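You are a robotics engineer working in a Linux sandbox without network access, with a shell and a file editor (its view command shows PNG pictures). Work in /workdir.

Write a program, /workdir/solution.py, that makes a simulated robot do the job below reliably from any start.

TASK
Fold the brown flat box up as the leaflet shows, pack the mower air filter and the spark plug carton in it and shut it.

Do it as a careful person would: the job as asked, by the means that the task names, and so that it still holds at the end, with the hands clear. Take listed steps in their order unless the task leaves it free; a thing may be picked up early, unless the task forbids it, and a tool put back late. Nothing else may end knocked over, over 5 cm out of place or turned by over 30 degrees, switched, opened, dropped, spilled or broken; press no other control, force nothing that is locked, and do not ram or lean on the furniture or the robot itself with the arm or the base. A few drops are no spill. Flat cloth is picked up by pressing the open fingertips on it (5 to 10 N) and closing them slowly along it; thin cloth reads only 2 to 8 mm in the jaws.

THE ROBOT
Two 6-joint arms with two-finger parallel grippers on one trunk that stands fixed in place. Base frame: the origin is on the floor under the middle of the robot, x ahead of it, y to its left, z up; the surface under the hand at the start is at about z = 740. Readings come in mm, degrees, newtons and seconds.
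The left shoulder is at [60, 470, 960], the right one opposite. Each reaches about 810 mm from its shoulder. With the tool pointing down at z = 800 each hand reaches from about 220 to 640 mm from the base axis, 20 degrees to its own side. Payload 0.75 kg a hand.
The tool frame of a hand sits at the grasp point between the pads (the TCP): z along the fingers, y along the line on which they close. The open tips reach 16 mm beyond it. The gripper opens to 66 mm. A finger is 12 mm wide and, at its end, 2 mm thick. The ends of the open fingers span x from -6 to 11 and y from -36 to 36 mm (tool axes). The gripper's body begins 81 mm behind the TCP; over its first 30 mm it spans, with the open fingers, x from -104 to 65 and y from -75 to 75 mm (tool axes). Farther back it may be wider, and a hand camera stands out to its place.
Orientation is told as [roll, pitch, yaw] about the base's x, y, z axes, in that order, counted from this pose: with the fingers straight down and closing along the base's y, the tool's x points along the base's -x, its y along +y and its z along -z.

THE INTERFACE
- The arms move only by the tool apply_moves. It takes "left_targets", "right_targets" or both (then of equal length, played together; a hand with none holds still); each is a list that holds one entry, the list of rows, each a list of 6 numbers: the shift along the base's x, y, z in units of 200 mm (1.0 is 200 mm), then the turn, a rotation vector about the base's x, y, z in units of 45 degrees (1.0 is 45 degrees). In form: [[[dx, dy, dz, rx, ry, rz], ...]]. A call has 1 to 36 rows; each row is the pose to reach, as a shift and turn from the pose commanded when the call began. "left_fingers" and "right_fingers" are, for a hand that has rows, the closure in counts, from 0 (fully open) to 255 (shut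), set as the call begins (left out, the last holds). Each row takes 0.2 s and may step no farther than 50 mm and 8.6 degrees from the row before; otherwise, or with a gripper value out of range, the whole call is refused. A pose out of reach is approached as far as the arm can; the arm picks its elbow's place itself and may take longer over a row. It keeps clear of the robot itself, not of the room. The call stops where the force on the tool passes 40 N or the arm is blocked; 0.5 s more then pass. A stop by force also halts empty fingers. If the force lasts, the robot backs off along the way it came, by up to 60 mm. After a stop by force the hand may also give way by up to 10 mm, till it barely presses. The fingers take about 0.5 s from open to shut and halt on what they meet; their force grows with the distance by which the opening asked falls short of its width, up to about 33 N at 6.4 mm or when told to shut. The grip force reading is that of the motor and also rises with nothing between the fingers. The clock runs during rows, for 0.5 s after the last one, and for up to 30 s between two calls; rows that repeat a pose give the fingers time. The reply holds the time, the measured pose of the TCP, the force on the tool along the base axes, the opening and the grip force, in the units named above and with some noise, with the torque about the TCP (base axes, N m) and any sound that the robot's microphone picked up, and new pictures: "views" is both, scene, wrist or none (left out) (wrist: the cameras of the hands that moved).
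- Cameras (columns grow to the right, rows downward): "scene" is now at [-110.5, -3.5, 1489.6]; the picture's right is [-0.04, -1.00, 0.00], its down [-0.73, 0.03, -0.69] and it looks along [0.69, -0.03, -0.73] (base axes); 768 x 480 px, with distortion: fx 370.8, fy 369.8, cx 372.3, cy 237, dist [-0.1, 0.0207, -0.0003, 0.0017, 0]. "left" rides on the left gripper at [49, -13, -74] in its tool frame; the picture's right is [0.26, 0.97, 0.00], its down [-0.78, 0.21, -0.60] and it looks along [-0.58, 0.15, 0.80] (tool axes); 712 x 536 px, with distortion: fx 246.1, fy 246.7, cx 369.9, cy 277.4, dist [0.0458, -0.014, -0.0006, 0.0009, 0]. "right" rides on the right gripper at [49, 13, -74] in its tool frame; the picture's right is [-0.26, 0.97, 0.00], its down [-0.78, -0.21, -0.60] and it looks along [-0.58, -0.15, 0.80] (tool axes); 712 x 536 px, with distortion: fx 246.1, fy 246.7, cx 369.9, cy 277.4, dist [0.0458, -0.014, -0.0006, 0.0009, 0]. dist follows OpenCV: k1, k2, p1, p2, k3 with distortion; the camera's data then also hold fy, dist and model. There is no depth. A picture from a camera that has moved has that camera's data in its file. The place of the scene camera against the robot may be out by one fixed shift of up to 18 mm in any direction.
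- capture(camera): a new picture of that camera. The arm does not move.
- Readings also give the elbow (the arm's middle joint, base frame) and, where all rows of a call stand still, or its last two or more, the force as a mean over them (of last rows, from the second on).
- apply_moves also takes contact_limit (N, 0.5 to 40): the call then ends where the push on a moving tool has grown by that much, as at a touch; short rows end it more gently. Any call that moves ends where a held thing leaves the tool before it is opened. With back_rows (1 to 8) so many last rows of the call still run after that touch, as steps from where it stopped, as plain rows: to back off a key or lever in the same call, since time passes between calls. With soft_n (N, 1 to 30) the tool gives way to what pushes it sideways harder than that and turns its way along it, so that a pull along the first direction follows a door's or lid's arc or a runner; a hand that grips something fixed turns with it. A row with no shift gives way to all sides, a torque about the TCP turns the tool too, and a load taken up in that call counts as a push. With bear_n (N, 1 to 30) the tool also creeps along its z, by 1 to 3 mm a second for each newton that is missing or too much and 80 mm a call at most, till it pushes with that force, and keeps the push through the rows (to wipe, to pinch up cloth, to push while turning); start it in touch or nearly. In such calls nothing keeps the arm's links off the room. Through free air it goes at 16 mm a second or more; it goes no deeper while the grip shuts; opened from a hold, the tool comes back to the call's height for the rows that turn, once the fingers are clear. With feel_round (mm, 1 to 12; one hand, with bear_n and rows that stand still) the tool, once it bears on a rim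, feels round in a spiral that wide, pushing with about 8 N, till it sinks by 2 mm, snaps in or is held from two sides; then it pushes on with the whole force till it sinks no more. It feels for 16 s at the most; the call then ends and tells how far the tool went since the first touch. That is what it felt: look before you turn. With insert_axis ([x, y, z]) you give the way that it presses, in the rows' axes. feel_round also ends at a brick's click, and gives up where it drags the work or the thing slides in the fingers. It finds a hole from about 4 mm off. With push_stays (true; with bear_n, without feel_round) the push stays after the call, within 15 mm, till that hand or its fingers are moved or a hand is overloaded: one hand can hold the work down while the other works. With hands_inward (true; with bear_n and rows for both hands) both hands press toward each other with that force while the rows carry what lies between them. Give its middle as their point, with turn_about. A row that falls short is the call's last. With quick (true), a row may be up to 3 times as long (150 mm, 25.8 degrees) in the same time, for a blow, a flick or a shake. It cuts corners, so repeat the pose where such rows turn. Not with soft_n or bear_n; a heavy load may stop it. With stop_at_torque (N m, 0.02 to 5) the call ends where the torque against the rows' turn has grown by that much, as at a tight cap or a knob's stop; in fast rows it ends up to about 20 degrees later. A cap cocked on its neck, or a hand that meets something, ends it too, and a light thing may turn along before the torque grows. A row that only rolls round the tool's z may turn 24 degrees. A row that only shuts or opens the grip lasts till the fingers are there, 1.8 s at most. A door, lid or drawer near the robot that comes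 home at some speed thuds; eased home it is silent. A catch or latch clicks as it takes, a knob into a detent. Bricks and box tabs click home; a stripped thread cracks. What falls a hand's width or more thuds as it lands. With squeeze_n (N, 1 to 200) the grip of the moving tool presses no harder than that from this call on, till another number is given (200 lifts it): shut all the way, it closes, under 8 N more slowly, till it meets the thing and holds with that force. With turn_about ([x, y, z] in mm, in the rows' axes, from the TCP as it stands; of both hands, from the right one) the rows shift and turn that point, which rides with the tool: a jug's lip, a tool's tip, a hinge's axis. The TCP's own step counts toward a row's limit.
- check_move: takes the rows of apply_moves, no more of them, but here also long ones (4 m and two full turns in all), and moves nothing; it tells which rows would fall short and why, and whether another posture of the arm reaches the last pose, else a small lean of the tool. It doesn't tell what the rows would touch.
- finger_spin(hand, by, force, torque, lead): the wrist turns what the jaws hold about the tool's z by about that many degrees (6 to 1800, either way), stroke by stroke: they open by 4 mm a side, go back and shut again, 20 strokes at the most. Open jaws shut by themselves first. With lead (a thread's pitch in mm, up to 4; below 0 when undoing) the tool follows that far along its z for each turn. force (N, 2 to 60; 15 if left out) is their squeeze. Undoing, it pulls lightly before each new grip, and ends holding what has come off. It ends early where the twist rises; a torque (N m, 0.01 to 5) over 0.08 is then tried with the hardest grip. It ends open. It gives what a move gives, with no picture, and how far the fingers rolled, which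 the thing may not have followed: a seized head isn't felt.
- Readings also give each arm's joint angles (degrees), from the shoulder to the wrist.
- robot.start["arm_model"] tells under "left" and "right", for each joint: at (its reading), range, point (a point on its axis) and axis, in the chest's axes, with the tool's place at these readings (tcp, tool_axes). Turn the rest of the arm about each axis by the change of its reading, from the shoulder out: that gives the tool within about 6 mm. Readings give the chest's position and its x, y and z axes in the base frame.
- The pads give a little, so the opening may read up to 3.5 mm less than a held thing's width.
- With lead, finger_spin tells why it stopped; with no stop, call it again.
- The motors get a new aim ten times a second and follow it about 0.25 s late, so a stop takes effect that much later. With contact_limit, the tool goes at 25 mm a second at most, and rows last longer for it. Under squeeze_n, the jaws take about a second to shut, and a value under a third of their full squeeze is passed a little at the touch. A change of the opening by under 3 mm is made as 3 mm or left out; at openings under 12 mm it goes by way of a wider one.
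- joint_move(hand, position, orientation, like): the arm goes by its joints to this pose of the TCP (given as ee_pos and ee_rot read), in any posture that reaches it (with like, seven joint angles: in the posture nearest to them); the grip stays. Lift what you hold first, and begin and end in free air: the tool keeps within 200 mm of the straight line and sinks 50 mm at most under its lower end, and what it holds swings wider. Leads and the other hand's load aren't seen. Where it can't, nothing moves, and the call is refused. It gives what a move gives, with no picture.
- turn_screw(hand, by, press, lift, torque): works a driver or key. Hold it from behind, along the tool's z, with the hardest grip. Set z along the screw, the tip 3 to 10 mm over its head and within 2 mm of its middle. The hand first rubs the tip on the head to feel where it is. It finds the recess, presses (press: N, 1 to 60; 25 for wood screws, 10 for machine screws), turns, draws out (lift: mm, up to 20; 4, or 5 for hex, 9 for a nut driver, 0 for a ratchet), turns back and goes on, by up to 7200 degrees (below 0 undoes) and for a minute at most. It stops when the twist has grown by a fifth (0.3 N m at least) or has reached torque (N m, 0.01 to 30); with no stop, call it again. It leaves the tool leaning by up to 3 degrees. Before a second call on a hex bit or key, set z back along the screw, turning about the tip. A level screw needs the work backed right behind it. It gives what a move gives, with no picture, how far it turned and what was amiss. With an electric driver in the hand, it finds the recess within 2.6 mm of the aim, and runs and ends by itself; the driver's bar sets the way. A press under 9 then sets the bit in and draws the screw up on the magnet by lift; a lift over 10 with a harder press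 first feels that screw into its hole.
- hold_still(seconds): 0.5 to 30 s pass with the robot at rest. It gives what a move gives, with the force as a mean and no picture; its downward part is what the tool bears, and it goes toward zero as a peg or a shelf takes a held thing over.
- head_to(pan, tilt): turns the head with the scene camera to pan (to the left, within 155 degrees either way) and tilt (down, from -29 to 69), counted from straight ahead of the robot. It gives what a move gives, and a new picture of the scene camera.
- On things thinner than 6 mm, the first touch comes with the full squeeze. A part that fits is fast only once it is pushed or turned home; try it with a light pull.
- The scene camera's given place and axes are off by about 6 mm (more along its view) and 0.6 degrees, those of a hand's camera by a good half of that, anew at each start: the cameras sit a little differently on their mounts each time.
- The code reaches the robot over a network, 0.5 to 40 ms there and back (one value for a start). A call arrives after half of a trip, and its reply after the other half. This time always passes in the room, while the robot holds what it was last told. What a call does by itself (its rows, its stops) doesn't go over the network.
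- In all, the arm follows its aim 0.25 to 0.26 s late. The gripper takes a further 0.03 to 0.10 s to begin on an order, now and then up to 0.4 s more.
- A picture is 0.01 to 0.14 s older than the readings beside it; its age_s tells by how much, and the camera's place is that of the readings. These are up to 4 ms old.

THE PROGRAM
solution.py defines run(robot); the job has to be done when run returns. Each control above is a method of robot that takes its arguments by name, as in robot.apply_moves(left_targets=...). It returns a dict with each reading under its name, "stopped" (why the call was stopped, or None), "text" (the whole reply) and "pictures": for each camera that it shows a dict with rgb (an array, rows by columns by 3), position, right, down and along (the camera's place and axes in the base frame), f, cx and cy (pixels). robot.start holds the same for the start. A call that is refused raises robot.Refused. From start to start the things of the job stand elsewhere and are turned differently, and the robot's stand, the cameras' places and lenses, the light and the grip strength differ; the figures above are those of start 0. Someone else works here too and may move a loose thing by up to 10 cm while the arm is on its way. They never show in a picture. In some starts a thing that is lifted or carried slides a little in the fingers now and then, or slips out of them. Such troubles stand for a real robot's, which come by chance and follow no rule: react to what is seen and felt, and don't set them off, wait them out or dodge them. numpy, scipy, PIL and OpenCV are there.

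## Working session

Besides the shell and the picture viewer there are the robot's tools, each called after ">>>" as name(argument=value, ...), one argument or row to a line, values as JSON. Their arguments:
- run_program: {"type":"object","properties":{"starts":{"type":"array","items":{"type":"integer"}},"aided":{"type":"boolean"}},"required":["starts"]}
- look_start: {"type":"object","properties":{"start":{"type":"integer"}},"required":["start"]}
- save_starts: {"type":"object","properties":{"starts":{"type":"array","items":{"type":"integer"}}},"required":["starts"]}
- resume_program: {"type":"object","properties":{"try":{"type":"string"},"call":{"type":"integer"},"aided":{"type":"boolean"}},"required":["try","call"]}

Start 0 reads:
clock: 0.0
left_ee_pos: [381.0, 173.2, 999.9]
left_ee_rot: [0.6, 0.5, 0.0]
left_contact_force: [-0.6, 0.1, -0.1]
left_torque: [0.0, 0.02, 0.0]
left_grip_width: 66.0
left_grasp_force: 0.0
left_joint angles: [42.8, 16.3, 0.0, 79.7, 0.0, 84.8, 42.7]
left_elbow: [164.1, 373.9, 1231.1]
right_ee_pos: [368.8, -197.3, 1018.5]
right_ee_rot: [-0.5, 0.5, 0.1]
right_contact_force: [-0.7, 0.3, 0.0]
right_torque: [-0.02, 0.0, -0.01]
right_grip_width: 66.0
right_grasp_force: 0.0
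right_joint angles: [41.5, 11.0, 0.0, 83.8, 0.0, 86.0, 41.4]
right_elbow: [147.2, -393.0, 1243.0]
chest position: [0.2, -0.1, 959.9]
chest axes: [[1.0, 0.0, 0.0], [0.0, 1.0, 0.0], [0.0, 0.0, 1.0]]
head pan, tilt: [-2.1, 46.5]
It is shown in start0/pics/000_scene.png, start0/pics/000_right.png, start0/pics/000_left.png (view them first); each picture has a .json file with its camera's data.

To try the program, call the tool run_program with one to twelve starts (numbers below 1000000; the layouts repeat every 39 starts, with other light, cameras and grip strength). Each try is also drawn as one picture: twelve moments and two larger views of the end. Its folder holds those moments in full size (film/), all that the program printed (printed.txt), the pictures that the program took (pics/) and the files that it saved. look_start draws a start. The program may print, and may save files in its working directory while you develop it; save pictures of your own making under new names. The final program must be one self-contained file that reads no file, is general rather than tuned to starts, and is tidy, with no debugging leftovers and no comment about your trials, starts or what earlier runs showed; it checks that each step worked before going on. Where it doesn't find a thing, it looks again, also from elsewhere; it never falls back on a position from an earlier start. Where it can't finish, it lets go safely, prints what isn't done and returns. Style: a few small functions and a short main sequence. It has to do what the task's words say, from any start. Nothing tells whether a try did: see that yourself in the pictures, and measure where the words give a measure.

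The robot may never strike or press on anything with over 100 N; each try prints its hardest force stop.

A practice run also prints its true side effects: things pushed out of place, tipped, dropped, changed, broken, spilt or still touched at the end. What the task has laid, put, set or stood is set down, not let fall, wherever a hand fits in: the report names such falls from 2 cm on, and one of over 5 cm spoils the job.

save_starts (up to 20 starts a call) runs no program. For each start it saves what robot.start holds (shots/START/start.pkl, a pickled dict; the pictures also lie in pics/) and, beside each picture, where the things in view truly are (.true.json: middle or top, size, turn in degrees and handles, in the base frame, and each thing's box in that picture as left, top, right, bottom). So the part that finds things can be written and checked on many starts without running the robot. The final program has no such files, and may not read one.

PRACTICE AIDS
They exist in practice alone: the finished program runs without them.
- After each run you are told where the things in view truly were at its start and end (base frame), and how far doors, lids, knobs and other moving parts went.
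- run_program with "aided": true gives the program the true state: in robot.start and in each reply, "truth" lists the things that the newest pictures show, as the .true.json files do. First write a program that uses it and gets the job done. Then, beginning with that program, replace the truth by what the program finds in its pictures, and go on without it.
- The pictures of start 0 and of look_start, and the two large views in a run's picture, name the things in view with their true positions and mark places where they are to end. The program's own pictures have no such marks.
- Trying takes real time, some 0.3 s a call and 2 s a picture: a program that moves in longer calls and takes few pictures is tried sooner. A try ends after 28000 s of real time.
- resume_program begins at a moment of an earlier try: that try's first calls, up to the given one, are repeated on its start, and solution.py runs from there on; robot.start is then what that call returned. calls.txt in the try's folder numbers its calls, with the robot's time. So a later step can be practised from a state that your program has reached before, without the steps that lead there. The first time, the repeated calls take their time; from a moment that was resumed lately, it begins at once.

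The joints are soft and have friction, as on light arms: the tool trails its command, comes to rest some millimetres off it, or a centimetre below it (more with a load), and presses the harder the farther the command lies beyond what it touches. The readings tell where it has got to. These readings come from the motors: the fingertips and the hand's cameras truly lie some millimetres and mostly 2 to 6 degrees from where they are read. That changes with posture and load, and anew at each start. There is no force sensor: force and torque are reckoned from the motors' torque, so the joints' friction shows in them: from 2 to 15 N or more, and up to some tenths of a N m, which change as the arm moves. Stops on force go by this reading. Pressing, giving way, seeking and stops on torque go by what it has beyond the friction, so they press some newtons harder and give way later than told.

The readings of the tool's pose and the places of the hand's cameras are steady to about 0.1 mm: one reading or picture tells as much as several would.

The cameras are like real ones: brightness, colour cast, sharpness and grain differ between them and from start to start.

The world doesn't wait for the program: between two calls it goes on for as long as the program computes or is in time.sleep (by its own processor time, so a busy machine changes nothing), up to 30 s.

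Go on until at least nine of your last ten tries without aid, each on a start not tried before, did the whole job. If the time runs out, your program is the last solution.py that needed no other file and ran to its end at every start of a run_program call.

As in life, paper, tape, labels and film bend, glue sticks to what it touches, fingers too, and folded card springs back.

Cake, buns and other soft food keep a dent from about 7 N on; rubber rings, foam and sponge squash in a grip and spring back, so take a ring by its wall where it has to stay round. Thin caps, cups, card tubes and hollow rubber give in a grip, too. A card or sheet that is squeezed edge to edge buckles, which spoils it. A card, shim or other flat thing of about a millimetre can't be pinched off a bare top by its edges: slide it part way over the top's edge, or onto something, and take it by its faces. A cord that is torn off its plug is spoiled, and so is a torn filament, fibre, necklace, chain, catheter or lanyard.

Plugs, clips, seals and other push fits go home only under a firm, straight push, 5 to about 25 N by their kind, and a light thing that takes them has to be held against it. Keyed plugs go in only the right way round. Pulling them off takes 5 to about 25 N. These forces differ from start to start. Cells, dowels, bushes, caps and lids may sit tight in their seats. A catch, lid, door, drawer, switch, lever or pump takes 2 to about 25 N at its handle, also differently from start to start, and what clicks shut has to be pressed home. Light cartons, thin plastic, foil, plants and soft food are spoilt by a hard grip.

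```bash
cd /workdir; ls -laR . | head -50; cat start0/pics/*.json; nproc; free -g; python3 -c "import cv2, scipy, numpy; print(cv2.__version__, scipy.__version__, numpy.__version__)"
```

```text
.:
total 16
drwxr-xr-x  4 agent agent 4096 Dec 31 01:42 .
drwxr-xr-x 22 root  root  4096 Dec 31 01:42 ..
drwxr-xr-x  2 agent agent 4096 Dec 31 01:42 pics
drwxr-xr-x  3 agent agent 4096 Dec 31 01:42 start0

./pics:
total 8
drwxr-xr-x 2 agent agent 4096 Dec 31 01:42 .
drwxr-xr-x 4 agent agent 4096 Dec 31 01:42 ..

./start0:
total 12
drwxr-xr-x 3 agent agent 4096 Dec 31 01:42 .
drwxr-xr-x 4 agent agent 4096 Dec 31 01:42 ..
drwxr-xr-x 2 agent agent 4096 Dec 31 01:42 pics

./start0/pics:
total 1476
drwxr-xr-x 2 agent agent   4096 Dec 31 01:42 .
drwxr-xr-x 3 agent agent   4096 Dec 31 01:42 ..
-rw-r--r-- 1 agent agent    273 Jan  1  1970 000_left.json
-rw-r--r-- 1 agent agent 469033 Jan  1  1970 000_left.png
-rw-r--r-- 1 agent agent    276 Jan  1  1970 000_right.json
-rw-r--r-- 1 agent agent 465742 Jan  1  1970 000_right.png
-rw-r--r-- 1 agent agent    272 Jan  1  1970 000_scene.json
-rw-r--r-- 1 agent agent 549317 Jan  1  1970 000_scene.png
{"position": [333.7, 159.5, 1074.1], "right": [-0.2553, 0.9668, 0.0123], "down": [0.7817, 0.1989, 0.5911], "along": [0.569, 0.1604, -0.8065], "f": 246.1, "cx": 369.9, "cy": 277.4, "fy": 246.7, "dist": [0.0458, -0.014, -0.0006, 0.0009, 0], "model": "radial", "age_s": 0.023}{"position": [320.6, -184.1, 1092.9], "right": [0.2551, 0.9669, -0.0114], "down": [0.7817, -0.1993, 0.591], "along": [0.5691, -0.1597, -0.8065], "f": 246.1, "cx": 369.9, "cy": 277.4, "fy": 246.7, "dist": [0.0458, -0.014, -0.0006, 0.0009, 0], "model": "radial", "age_s": 0.052}{"position": [-110.5, -3.5, 1489.6], "right": [-0.0366, -0.9993, 0.0], "down": [-0.7253, 0.0266, -0.688], "along":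 [0.6875, -0.0252, -0.7258], "f": 370.8, "cx": 372.3, "cy": 237.0, "fy": 369.8, "dist": [-0.1, 0.0207, -0.0003, 0.0017, 0], "model": "radial", "age_s": 0.022}2
               total        used        free      shared  buff/cache   available
Mem:               3           0           3           0           0           3
Swap:              0           0           0
4.12.0 1.16.1 2.3.5
```

View /workdir/start0/pics/000_scene.png

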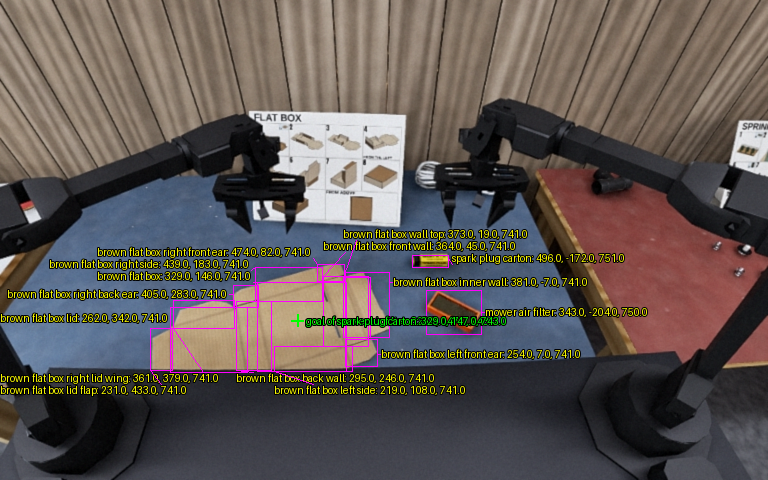

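View /workdir/start0/pics/000_right.png

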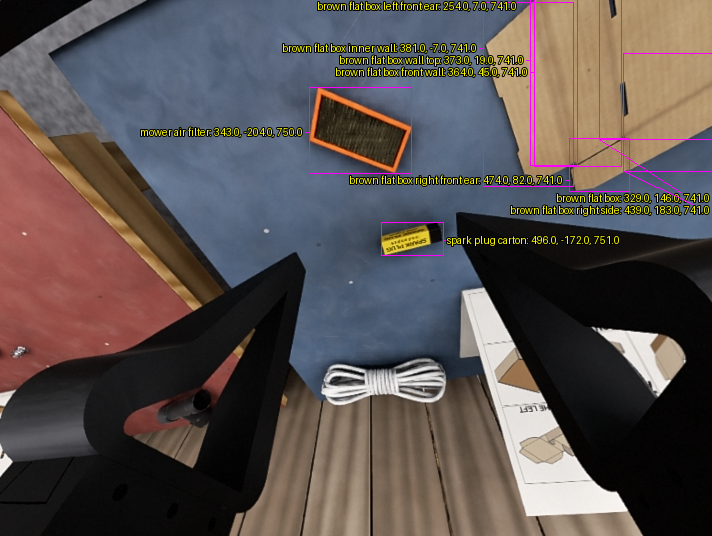

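View /workdir/start0/pics/000_left.png

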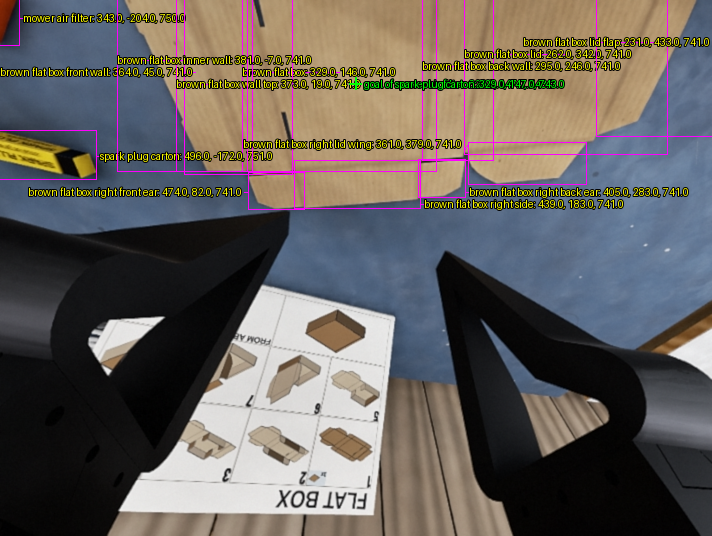

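>>> save_starts(
  starts=[0,1,2,3,4,5,6,7,8,9,10,11,12,13,14,15,16,17,18,19],
)

```text
shots/0: start.pkl, pics/000_scene.true.json, pics/000_right.true.json, pics/000_left.true.json
shots/1: start.pkl, pics/000_scene.true.json, pics/000_right.true.json, pics/000_left.true.json
shots/2: start.pkl, pics/000_scene.true.json, pics/000_right.true.json, pics/000_left.true.json
shots/3: start.pkl, pics/000_scene.true.json, pics/000_right.true.json, pics/000_left.true.json
shots/4: start.pkl, pics/000_scene.true.json, pics/000_right.true.json, pics/000_left.true.json
shots/5: start.pkl, pics/000_scene.true.json, pics/000_right.true.json, pics/000_left.true.json
shots/6: start.pkl, pics/000_scene.true.json, pics/000_right.true.json, pics/000_left.true.json
shots/7: start.pkl, pics/000_scene.true.json, pics/000_right.true.json, pics/000_left.true.json
shots/8: start.pkl, pics/000_scene.true.json, pics/000_right.true.json, pics/000_left.true.json
shots/9: start.pkl, pics/000_scene.true.json, pics/000_right.true.json, pics/000_left.true.json
shots/10: start.pkl, pics/000_scene.true.json, pics/000_right.true.json, pics/000_left.true.json
shots/11: start.pkl, pics/000_scene.true.json, pics/000_right.true.json, pics/000_left.true.json
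shots/12: start.pkl, pics/000_scene.true.json, pics/000_right.true.json, pics/000_left.true.json
shots/13: start.pkl, pics/000_scene.true.json, pics/000_right.true.json, pics/000_left.true.json
shots/14: start.pkl, pics/000_scene.true.json, pics/000_right.true.json, pics/000_left.true.json
shots/15: start.pkl, pics/000_scene.true.json, pics/000_right.true.json, pics/000_left.true.json
shots/16: start.pkl, pics/000_scene.true.json, pics/000_right.true.json, pics/000_left.true.json
shots/17: start.pkl, pics/000_scene.true.json, pics/000_right.true.json, pics/000_left.true.json
shots/18: start.pkl, pics/000_scene.true.json, pics/000_right.true.json, pics/000_left.true.json
shots/19: start.pkl, pics/000_scene.true.json, pics/000_right.true.json, pics/000_left.true.json
```

>>> save_starts(
  starts=[20,21,22,23,24,25,26,27,28,29,30,31,32,33,34,35,36,37,38],
)

```text
shots/20: start.pkl, pics/000_scene.true.json, pics/000_right.true.json, pics/000_left.true.json
shots/21: start.pkl, pics/000_scene.true.json, pics/000_right.true.json, pics/000_left.true.json
shots/22: start.pkl, pics/000_scene.true.json, pics/000_right.true.json, pics/000_left.true.json
shots/23: start.pkl, pics/000_scene.true.json, pics/000_right.true.json, pics/000_left.true.json
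shots/24: start.pkl, pics/000_scene.true.json, pics/000_right.true.json, pics/000_left.true.json
shots/25: start.pkl, pics/000_scene.true.json, pics/000_right.true.json, pics/000_left.true.json
shots/26: start.pkl, pics/000_scene.true.json, pics/000_right.true.json, pics/000_left.true.json
shots/27: start.pkl, pics/000_scene.true.json, pics/000_right.true.json, pics/000_left.true.json
shots/28: start.pkl, pics/000_scene.true.json, pics/000_right.true.json, pics/000_left.true.json
shots/29: start.pkl, pics/000_scene.true.json, pics/000_right.true.json, pics/000_left.true.json
shots/30: start.pkl, pics/000_scene.true.json, pics/000_right.true.json, pics/000_left.true.json
shots/31: start.pkl, pics/000_scene.true.json, pics/000_right.true.json, pics/000_left.true.json
shots/32: start.pkl, pics/000_scene.true.json, pics/000_right.true.json, pics/000_left.true.json
shots/33: start.pkl, pics/000_scene.true.json, pics/000_right.true.json, pics/000_left.true.json
shots/34: start.pkl, pics/000_scene.true.json, pics/000_right.true.json, pics/000_left.true.json
shots/35: start.pkl, pics/000_scene.true.json, pics/000_right.true.json, pics/000_left.true.json
shots/36: start.pkl, pics/000_scene.true.json, pics/000_right.true.json, pics/000_left.true.json
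shots/37: start.pkl, pics/000_scene.true.json, pics/000_right.true.json, pics/000_left.true.json
shots/38: start.pkl, pics/000_scene.true.json, pics/000_right.true.json, pics/000_left.true.json
```

```bash
cd /workdir; ls shots/0 shots/0/pics; cat shots/0/pics/000_scene.true.json; python3 -c "
import pickle
d=pickle.load(open('shots/0/start.pkl','rb'))
for k,v in d.items():
    if k=='pictures':
        for c,p in v.items():
            print(c,{a:(b if a!='rgb' else b.shape) for a,b in p.items()})
    else: print(k,':',v)
"
```

```text
shots/0:
pics
start.pkl

shots/0/pics:
000_left.json
000_left.png
000_left.true.json
000_right.json
000_right.png
000_right.true.json
000_scene.json
000_scene.png
000_scene.true.json
{"time_s": 0.0, "things": [{"name": "brown flat box", "centre": [329.0, 146.0, 741.0], "size": [183.0, 163.0, 3.0], "yaw": 19.0, "tilt": 0, "foot_top_z": [740.0, 743.0], "box": [257, 282, 346, 371]}, {"name": "mower air filter", "centre": [343.0, -204.0, 750.0], "size": [110.0, 52.0, 20.0], "yaw": 54.0, "tilt": 0, "foot_top_z": [740.0, 760.0], "box": [426, 290, 481, 334]}, {"name": "brown flat box inside", "top": [329.0, 147.0, 743.0], "size": [156.0, 126.0], "yaw": 19.0}, {"name": "spark plug carton", "centre": [496.0, -172.0, 751.0], "size": [88.0, 22.0, 22.0], "yaw": -91.0, "tilt": 0, "foot_top_z": [740.0, 762.0], "box": [412, 255, 448, 267]}, {"name": "brown flat box right side", "centre": [439.0, 183.0, 741.0], "moves": "turns", "axis": [0.32, -0.95, 0.0], "pivot": [416.0, 175.0, 741.0], "now": 0.0, "shut_open": [90.0, 0.0], "box": [255, 267, 322, 301]}, {"name": "brown flat box right back ear", "centre": [405.0, 283.0, 741.0], "handles": [[394.0, 302.0, 741.0]], "moves": "turns", "axis": [0.95, 0.32, 0.0], "pivot": [414.0, 258.0, 741.0], "now": 0.0, "shut_open":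 [90.0, 0.0], "box": [233, 285, 258, 307]}, {"name": "brown flat box back wall", "centre": [295.0, 246.0, 741.0], "moves": "turns", "axis": [0.95, 0.32, 0.0], "pivot": [303.0, 223.0, 741.0], "now": -0.0, "shut_open": [90.0, 0.0], "box": [236, 301, 271, 370]}, {"name": "brown flat box right front ear", "centre": [474.0, 82.0, 741.0], "handles": [[477.0, 59.0, 741.0]], "moves": "turns", "axis": [-0.95, -0.32, 0.0], "pivot": [465.0, 110.0, 741.0], "now": -0.0, "shut_open": [90.0, 0.0], "box": [317, 264, 344, 281]}, {"name": "brown flat box front wall", "centre": [364.0, 45.0, 741.0], "moves": "turns", "axis": [-0.95, -0.32, 0.0], "pivot": [356.0, 69.0, 741.0], "now": -0.0, "shut_open": [90.0, 0.0], "box": [323, 276, 368, 346]}, {"name": "brown flat box wall top", "centre": [373.0, 19.0, 741.0], "moves": "turns", "axis": [-0.95, -0.32, 0.0], "pivot": [371.0, 22.0, 741.0], "now": -0.0, "shut_open": [90.0, 0.0], "box": [343, 277, 370, 337]}, {"name": "brown flat box left side", "centre": [219.0, 108.0, 741.0], "moves": "turns", "axis": [-0.32, 0.95, 0.0], "pivot": [243.0, 116.0, 741.0], "now": 0.0, "shut_open": [90.0, 0.0], "box": [274, 346, 352, 371]}, {"name": "brown flat box inner wall", "centre": [381.0, -7.0, 741.0], "handles": [[387.0, -22.0, 741.0]], "moves": "turns", "axis": [-0.95, -0.32, 0.0], "pivot": [374.0, 16.0, 741.0], "now": -0.0, "shut_open": [90.0, 0.0], "box": [345, 272, 389, 337]}, {"name": "brown flat box right lid wing", "centre": [361.0, 379.0, 741.0], "handles": [[371.0, 394.0, 741.0]], "moves": "turns", "axis": [0.32, -0.95, 0.0], "pivot": [345.0, 370.0, 741.0], "now": 0.0, "shut_open": [90.0, 0.0], "box": [173, 300, 234, 328]}, {"name": "brown flat box lid", "centre": [262.0, 342.0, 741.0], "moves": "turns", "axis": [0.95, 0.32, 0.0], "pivot": [287.0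, 269.0, 741.0], "now": -0.0, "shut_open": [90.0, 0.0], "box": [170, 307, 247, 372]}, {"name": "brown flat box left front ear", "centre": [254.0, 7.0, 741.0], "handles": [[271.0, -12.0, 741.0]], "moves": "turns", "axis": [-0.95, -0.32, 0.0], "pivot": [244.0, 34.0, 741.0], "now": -0.0, "shut_open": [90.0, 0.0], "box": [345, 339, 377, 366]}, {"name": "brown flat box lid flap", "centre": [231.0, 433.0, 741.0], "handles": [[227.0, 445.0, 741.0]], "moves": "turns", "axis": [0.95, 0.32, 0.0], "pivot": [238.0, 414.0, 741.0], "now": 0.0, "shut_open": [90.0, 0.0], "box": [150, 328, 172, 370]}]}stopped : None
text : clock: 0.0
left_ee_pos: [381.0, 173.2, 999.9]
left_ee_rot: [0.6, 0.5, 0.0]
left_contact_force: [-0.6, 0.1, -0.1]
left_torque: [0.0, 0.02, 0.0]
left_grip_width: 66.0
left_grasp_force: 0.0
left_joint angles: [42.8, 16.3, 0.0, 79.7, 0.0, 84.8, 42.7]
left_elbow: [164.1, 373.9, 1231.1]
right_ee_pos: [368.8, -197.3, 1018.5]
right_ee_rot: [-0.5, 0.5, 0.1]
right_contact_force: [-0.7, 0.3, 0.0]
right_torque: [-0.02, 0.0, -0.01]
right_grip_width: 66.0
right_grasp_force: 0.0
right_joint angles: [41.5, 11.0, 0.0, 83.8, 0.0, 86.0, 41.4]
right_elbow: [147.2, -393.0, 1243.0]
chest position: [0.2, -0.1, 959.9]
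chest axes: [[1.0, 0.0, 0.0], [0.0, 1.0, 0.0], [0.0, 0.0, 1.0]]
head pan, tilt: [-2.1, 46.5]
clock : 0.0
left_ee_pos : [381.0, 173.2, 999.9]
left_ee_rot : [0.6, 0.5, 0.0]
left_contact_force : [-0.6, 0.1, -0.1]
left_torque : [0.0, 0.02, 0.0]
left_grip_width : 66.0
left_grasp_force : 0.0
left_joint angles : [42.8, 16.3, 0.0, 79.7, 0.0, 84.8, 42.7]
left_elbow : [164.1, 373.9, 1231.1]
right_ee_pos : [368.8, -197.3, 1018.5]
right_ee_rot : [-0.5, 0.5, 0.1]
right_contact_force : [-0.7, 0.3, 0.0]
right_torque : [-0.02, 0.0, -0.01]
right_grip_width : 66.0
right_grasp_force : 0.0
right_joint angles : [41.5, 11.0, 0.0, 83.8, 0.0, 86.0, 41.4]
right_elbow : [147.2, -393.0, 1243.0]
chest position : [0.2, -0.1, 959.9]
chest axes : [[1.0, 0.0, 0.0], [0.0, 1.0, 0.0], [0.0, 0.0, 1.0]]
head pan, tilt : [-2.1, 46.5]
scene {'position': array([-110.5,   -3.5, 1489.6]), 'right': array([-0.0366, -0.9993,  0.    ]), 'down': array([-0.7253,  0.0266, -0.688 ]), 'along': array([ 0.6875, -0.0252, -0.7258]), 'f': 370.8, 'cx': 372.3, 'cy': 237.0, 'fy': 369.8, 'dist': array([-0.1   ,  0.0207, -0.0003,  0.0017,  0.    ]), 'model': 'radial', 'age_s': 0.022, 'rgb': (480, 768, 3)}
right {'position': array([ 320.6, -184.1, 1092.9]), 'right': array([ 0.2551,  0.9669, -0.0114]), 'down': array([ 0.7817, -0.1993,  0.591 ]), 'along': array([ 0.5691, -0.1597, -0.8065]), 'f': 246.1, 'cx': 369.9, 'cy': 277.4, 'fy': 246.7, 'dist': array([ 0.0458, -0.014 , -0.0006,  0.0009,  0.    ]), 'model': 'radial', 'age_s': 0.052, 'rgb': (536, 712, 3)}
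left {'position': array([ 333.7,  159.5, 1074.1]), 'right': array([-0.2553,  0.9668,  0.0123]), 'down': array([0.7817, 0.1989, 0.5911]), 'along': array([ 0.569 ,  0.1604, -0.8065]), 'f': 246.1, 'cx': 369.9, 'cy': 277.4, 'fy': 246.7, 'dist': array([ 0.0458, -0.014 , -0.0006,  0.0009,  0.    ]), 'model': 'radial', 'age_s': 0.023, 'rgb': (536, 712, 3)}
arm_model : {'left': {'at': [42.77, 16.34, 0.0, 79.66, -0.04, 84.78, 42.68], 'range': [[-175.0, 175.0], [-104.0, 70.0], [0.0, 0.0], [2.0, 178.0], [-175.0, 175.0], [-105.0, 126.0], [-175.0, 175.0]], 'point': [[60.0, 470.0, -48.0], [60.0, 470.0, 0.0], [60.0, 470.0, 0.0], [163.9, 373.9, 271.1], [309.9, 238.8, 250.2], [382.9, 171.3, 239.7], [381.9, 172.3, 135.0]], 'axis': [[0.0, 0.0, -1.0], [0.679, 0.7341, 0.0], [0.0, 0.0, 0.0], [0.679, 0.7341, 0.0], [-0.7301, 0.6753, 0.1046], [0.6791, 0.7341, 0.0006], [0.0096, -0.0097, 0.9999]], 'slides': [False, False, False, False, False, False, False], 'tcp': [381.1, 173.2, 40.0], 'tool_axes': [[-1.0, 0.0007, 0.0088], [0.0008, 1.0, 0.0097], [-0.0088, 0.0097, -0.9999]]}, 'right': {'at': [41.46, 11.0, 0.0, 83.79, -0.04, 86.0, 41.36], 'range': [[-175.0, 175.0], [-104.0, 70.0], [0.0, 0.0], [2.0, 178.0], [-175.0, 175.0], [-105.0, 126.0], [-175.0, 175.0]], 'point': [[60.0, -470.0, -48.1], [60.0, -470.0, 0.0], [60.0, -470.0, 0.0], [146.7, -393.4, 283.1], [296.1, -261.4, 266.4], [370.7, -195.5, 258.1], [369.7, -196.5, 153.4]], 'axis': [[0.0, 0.0, 1.0], [-0.6621, 0.7494, 0.0], [0.0, 0.0, 0.0], [-0.6621, 0.7494, 0.0], [0.7468, 0.6598, -0.0835], [-0.6621, 0.7494, -0.0007], [-0.0098, -0.0096, -0.9999]], 'slides': [False, False, False, False, False, False, False], 'tcp': [368.9, -197.4, 58.4], 'tool_axes': [[-1.0, -0.0009, 0.009], [-0.001, 1.0, -0.0096], [-0.009, -0.0096, -0.9999]]}}
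```

```bash
cd /workdir; mkdir -p tmp; python3 -c "
import json,cv2,numpy as np,pickle
for s in range(39):
    t=json.load(open(f'shots/{s}/pics/000_scene.true.json'))['things']
    d={x['name']:x for x in t}
    b=d.get('brown flat box');f=d.get('mower air filter');p=d.get('spark plug carton')
    st=pickle.load(open(f'shots/{s}/start.pkl','rb'))
    def g(x): return (x['centre'],x['size'],x['yaw']) if x else None
    lid=d.get('brown flat box lid')
    print(s,g(b),lid and lid['centre'],g(f),g(p),[n for n in d if not n.startswith('brown') and n not in('mower air filter','spark plug carton')], st['head pan, tilt'])
ims=[cv2.imread(f'shots/{s}/pics/000_scene.png') for s in range(39)]
ims.append(ims[0]*0)
for k in range(0,40,8):
    r=[np.hstack([cv2.putText(ims[k+2*i+j].copy(),str(k+2*i+j),(10,30),0,1,(0,0,255),2) for j in range(2)]) for i in range(4)]
    cv2.imwrite(f'tmp/sheet{k//8}.png',np.vstack(r))
"
```

```text
0 ([329.0, 146.0, 741.0], [183.0, 163.0, 3.0], 19.0) [262.0, 342.0, 741.0] ([343.0, -204.0, 750.0], [110.0, 52.0, 20.0], 54.0) ([496.0, -172.0, 751.0], [88.0, 22.0, 22.0], -91.0) [] [-2.1, 46.5]
1 ([383.0, 195.0, 741.0], [183.0, 163.0, 3.0], 2.0) [376.0, 403.0, 741.0] ([464.0, -156.0, 750.0], [110.0, 52.0, 20.0], 149.0) ([269.0, -52.0, 751.0], [88.0, 22.0, 22.0], 90.0) [] [-8.0, 53.9]
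2 ([392.0, 81.0, 741.0], [183.0, 163.0, 3.0], 23.0) [311.0, 272.0, 741.0] ([446.0, -226.0, 750.0], [110.0, 52.0, 20.0], 77.0) ([325.0, -197.0, 751.0], [88.0, 22.0, 22.0], -41.0) [] [-6.4, 51.1]
3 ([431.0, 70.0, 741.0], [183.0, 163.0, 3.0], 29.0) [330.0, 251.0, 741.0] ([643.0, -135.0, 750.0], [110.0, 52.0, 20.0], -83.0) ([343.0, -189.0, 751.0], [88.0, 22.0, 22.0], -89.0) [] [-9.8, 46.4]
4 ([303.0, 89.0, 741.0], [183.0, 163.0, 3.0], 20.0) [231.0, 284.0, 741.0] ([387.0, -162.0, 750.0], [110.0, 52.0, 20.0], -9.0) ([323.0, -303.0, 751.0], [88.0, 22.0, 22.0], -81.0) ['leaflet'] [0.1, 48.2]
5 ([342.0, 196.0, 741.0], [183.0, 163.0, 3.0], 29.0) [242.0, 377.0, 741.0] ([410.0, -107.0, 750.0], [110.0, 52.0, 20.0], -73.0) ([297.0, -127.0, 751.0], [88.0, 22.0, 22.0], -179.0) ['leaflet'] [-4.8, 53.1]
6 ([339.0, 129.0, 741.0], [183.0, 163.0, 3.0], 35.0) [219.0, 298.0, 741.0] ([542.0, -98.0, 750.0], [110.0, 52.0, 20.0], -34.0) ([369.0, -225.0, 751.0], [88.0, 22.0, 22.0], 145.0) ['leaflet'] [7.4, 52.6]
7 ([391.0, 110.0, 741.0], [183.0, 163.0, 3.0], 2.0) [383.0, 317.0, 741.0] ([510.0, -188.0, 750.0], [110.0, 52.0, 20.0], -15.0) ([377.0, -115.0, 751.0], [88.0, 22.0, 22.0], 13.0) [] [-9.0, 54.6]
8 ([399.0, 126.0, 741.0], [183.0, 163.0, 3.0], -10.0) [434.0, 330.0, 741.0] ([492.0, -189.0, 750.0], [110.0, 52.0, 20.0], 15.0) ([328.0, -219.0, 751.0], [88.0, 22.0, 22.0], -158.0) [] [-8.8, 59.0]
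9 ([319.0, 85.0, 741.0], [183.0, 163.0, 3.0], 27.0) [225.0, 271.0, 741.0] ([553.0, -159.0, 750.0], [110.0, 52.0, 20.0], -129.0) ([384.0, -216.0, 751.0], [88.0, 22.0, 22.0], 173.0) [] [-1.6, 57.8]
10 ([430.0, 237.0, 741.0], [183.0, 163.0, 3.0], 14.0) [380.0, 438.0, 741.0] ([404.0, -150.0, 750.0], [110.0, 52.0, 20.0], 3.0) ([396.0, -37.0, 751.0], [88.0, 22.0, 22.0], -176.0) [] [-6.4, 48.4]
11 ([352.0, 88.0, 741.0], [183.0, 163.0, 3.0], -5.0) [372.0, 295.0, 741.0] ([343.0, -278.0, 750.0], [110.0, 52.0, 20.0], 153.0) ([341.0, -179.0, 751.0], [88.0, 22.0, 22.0], 36.0) ['leaflet'] [-14.2, 55.2]
12 ([361.0, 162.0, 741.0], [183.0, 163.0, 3.0], 6.0) [341.0, 368.0, 741.0] ([579.0, -130.0, 750.0], [110.0, 52.0, 20.0], 106.0) ([475.0, -115.0, 751.0], [88.0, 22.0, 22.0], -133.0) [] [-12.4, 54.3]
13 ([418.0, 196.0, 741.0], [183.0, 163.0, 3.0], 9.0) [387.0, 401.0, 741.0] ([435.0, -179.0, 750.0], [110.0, 52.0, 20.0], 122.0) ([311.0, -158.0, 751.0], [88.0, 22.0, 22.0], 27.0) [] [3.1, 64.7]
14 ([354.0, 114.0, 741.0], [183.0, 163.0, 3.0], -15.0) [408.0, 314.0, 741.0] ([466.0, -150.0, 750.0], [110.0, 52.0, 20.0], 58.0) ([301.0, -147.0, 751.0], [88.0, 22.0, 22.0], -177.0) [] [14.1, 66.4]
15 ([408.0, 246.0, 741.0], [183.0, 163.0, 3.0], 16.0) [351.0, 445.0, 741.0] ([333.0, -150.0, 750.0], [110.0, 52.0, 20.0], 124.0) ([310.0, -24.0, 751.0], [88.0, 22.0, 22.0], -10.0) [] [23.5, 52.6]
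16 ([450.0, 197.0, 741.0], [183.0, 163.0, 3.0], 11.0) [409.0, 400.0, 741.0] ([615.0, -124.0, 750.0], [110.0, 52.0, 20.0], -84.0) ([463.0, -118.0, 751.0], [88.0, 22.0, 22.0], 29.0) [] [22.6, 64.1]
17 ([436.0, 63.0, 741.0], [183.0, 163.0, 3.0], -1.0) [438.0, 271.0, 741.0] ([310.0, -307.0, 750.0], [110.0, 52.0, 20.0], 108.0) ([468.0, -246.0, 751.0], [88.0, 22.0, 22.0], 68.0) [] [6.5, 51.0]
18 ([360.0, 61.0, 741.0], [183.0, 163.0, 3.0], -1.0) [364.0, 269.0, 741.0] ([563.0, -129.0, 750.0], [110.0, 52.0, 20.0], 94.0) ([367.0, -234.0, 751.0], [88.0, 22.0, 22.0], 146.0) [] [14.3, 64.0]
19 ([455.0, 212.0, 741.0], [183.0, 163.0, 3.0], 11.0) [414.0, 416.0, 741.0] ([493.0, -66.0, 750.0], [110.0, 52.0, 20.0], 143.0) ([347.0, -91.0, 751.0], [88.0, 22.0, 22.0], -104.0) [] [7.1, 64.2]
20 ([346.0, 64.0, 741.0], [183.0, 163.0, 3.0], 17.0) [285.0, 263.0, 741.0] ([467.0, -205.0, 750.0], [110.0, 52.0, 20.0], -112.0) ([294.0, -251.0, 751.0], [88.0, 22.0, 22.0], -153.0) [] [9.4, 62.3]
21 ([462.0, 165.0, 741.0], [183.0, 163.0, 3.0], -8.0) [490.0, 370.0, 741.0] ([355.0, -94.0, 750.0], [110.0, 52.0, 20.0], 161.0) ([502.0, -179.0, 751.0], [88.0, 22.0, 22.0], 151.0) [] [10.5, 51.1]
22 ([399.0, 81.0, 741.0], [183.0, 163.0, 3.0], 12.0) [355.0, 284.0, 741.0] ([425.0, -201.0, 750.0], [110.0, 52.0, 20.0], -102.0) ([338.0, -306.0, 751.0], [88.0, 22.0, 22.0], -118.0) [] [0.9, 58.3]
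23 ([391.0, 222.0, 741.0], [183.0, 163.0, 3.0], 2.0) [383.0, 429.0, 741.0] ([448.0, -196.0, 750.0], [110.0, 52.0, 20.0], 41.0) ([306.0, -149.0, 751.0], [88.0, 22.0, 22.0], -179.0) [] [-15.8, 46.0]
24 ([422.0, 206.0, 741.0], [183.0, 163.0, 3.0], 17.0) [361.0, 404.0, 741.0] ([500.0, -153.0, 750.0], [110.0, 52.0, 20.0], 95.0) ([314.0, -35.0, 751.0], [88.0, 22.0, 22.0], -157.0) [] [-5.0, 55.5]
25 ([381.0, 101.0, 741.0], [183.0, 163.0, 3.0], 18.0) [316.0, 298.0, 741.0] ([513.0, -179.0, 750.0], [110.0, 52.0, 20.0], 126.0) ([344.0, -223.0, 751.0], [88.0, 22.0, 22.0], 106.0) [] [-0.4, 58.1]
26 ([327.0, 145.0, 741.0], [183.0, 163.0, 3.0], 28.0) [231.0, 329.0, 741.0] ([495.0, -190.0, 750.0], [110.0, 52.0, 20.0], -6.0) ([366.0, -116.0, 751.0], [88.0, 22.0, 22.0], 158.0) ['leaflet'] [20.3, 53.9]
27 ([436.0, 105.0, 741.0], [183.0, 163.0, 3.0], 3.0) [424.0, 312.0, 741.0] ([484.0, -247.0, 750.0], [110.0, 52.0, 20.0], -113.0) ([373.0, -165.0, 751.0], [88.0, 22.0, 22.0], 48.0) [] [-17.9, 60.5]
28 ([420.0, 160.0, 741.0], [183.0, 163.0, 3.0], 4.0) [406.0, 367.0, 741.0] ([460.0, -182.0, 750.0], [110.0, 52.0, 20.0], 152.0) ([340.0, -144.0, 751.0], [88.0, 22.0, 22.0], -68.0) [] [-1.5, 45.5]
29 ([385.0, 104.0, 741.0], [183.0, 163.0, 3.0], -33.0) [497.0, 279.0, 741.0] ([467.0, -210.0, 750.0], [110.0, 52.0, 20.0], 155.0) ([309.0, -168.0, 751.0], [88.0, 22.0, 22.0], -173.0) [] [-3.1, 53.2]
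30 ([331.0, 191.0, 741.0], [183.0, 163.0, 3.0], -19.0) [398.0, 387.0, 741.0] ([515.0, -109.0, 750.0], [110.0, 52.0, 20.0], -141.0) ([350.0, -41.0, 751.0], [88.0, 22.0, 22.0], 179.0) ['leaflet'] [26.1, 53.1]
31 ([261.0, 80.0, 741.0], [183.0, 163.0, 3.0], 10.0) [225.0, 284.0, 741.0] ([444.0, -126.0, 750.0], [110.0, 52.0, 20.0], 46.0) ([342.0, -314.0, 751.0], [88.0, 22.0, 22.0], -72.0) ['leaflet', 'hank of rope'] [6.1, 68.8]
32 ([351.0, -9.0, 741.0], [183.0, 163.0, 3.0], 22.0) [273.0, 183.0, 741.0] ([505.0, -251.0, 750.0], [110.0, 52.0, 20.0], -115.0) ([294.0, -255.0, 751.0], [88.0, 22.0, 22.0], 153.0) [] [-9.7, 58.0]
33 ([381.0, 98.0, 741.0], [183.0, 163.0, 3.0], 7.0) [357.0, 304.0, 741.0] ([511.0, -191.0, 750.0], [110.0, 52.0, 20.0], 162.0) ([367.0, -178.0, 751.0], [88.0, 22.0, 22.0], -71.0) [] [-4.7, 57.2]
34 ([285.0, 38.0, 741.0], [183.0, 163.0, 3.0], -14.0) [336.0, 239.0, 741.0] ([409.0, -241.0, 750.0], [110.0, 52.0, 20.0], -155.0) ([307.0, -240.0, 751.0], [88.0, 22.0, 22.0], 80.0) ['leaflet'] [-20.8, 62.4]
35 ([399.0, 118.0, 741.0], [183.0, 163.0, 3.0], -10.0) [435.0, 322.0, 741.0] ([489.0, -144.0, 750.0], [110.0, 52.0, 20.0], -6.0) ([402.0, -239.0, 751.0], [88.0, 22.0, 22.0], 9.0) [] [12.3, 52.8]
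36 ([414.0, 175.0, 741.0], [183.0, 163.0, 3.0], 6.0) [392.0, 381.0, 741.0] ([352.0, -60.0, 750.0], [110.0, 52.0, 20.0], -21.0) ([444.0, -81.0, 751.0], [88.0, 22.0, 22.0], -84.0) [] [20.7, 52.5]
37 ([445.0, 82.0, 741.0], [183.0, 163.0, 3.0], -4.0) [458.0, 289.0, 741.0] ([323.0, -275.0, 750.0], [110.0, 52.0, 20.0], 23.0) ([477.0, -244.0, 751.0], [88.0, 22.0, 22.0], 70.0) [] [-8.3, 61.8]
38 ([349.0, 74.0, 741.0], [183.0, 163.0, 3.0], 15.0) [295.0, 274.0, 741.0] ([522.0, -163.0, 750.0], [110.0, 52.0, 20.0], -54.0) ([376.0, -250.0, 751.0], [88.0, 22.0, 22.0], 92.0) [] [10.5, 61.3]
```

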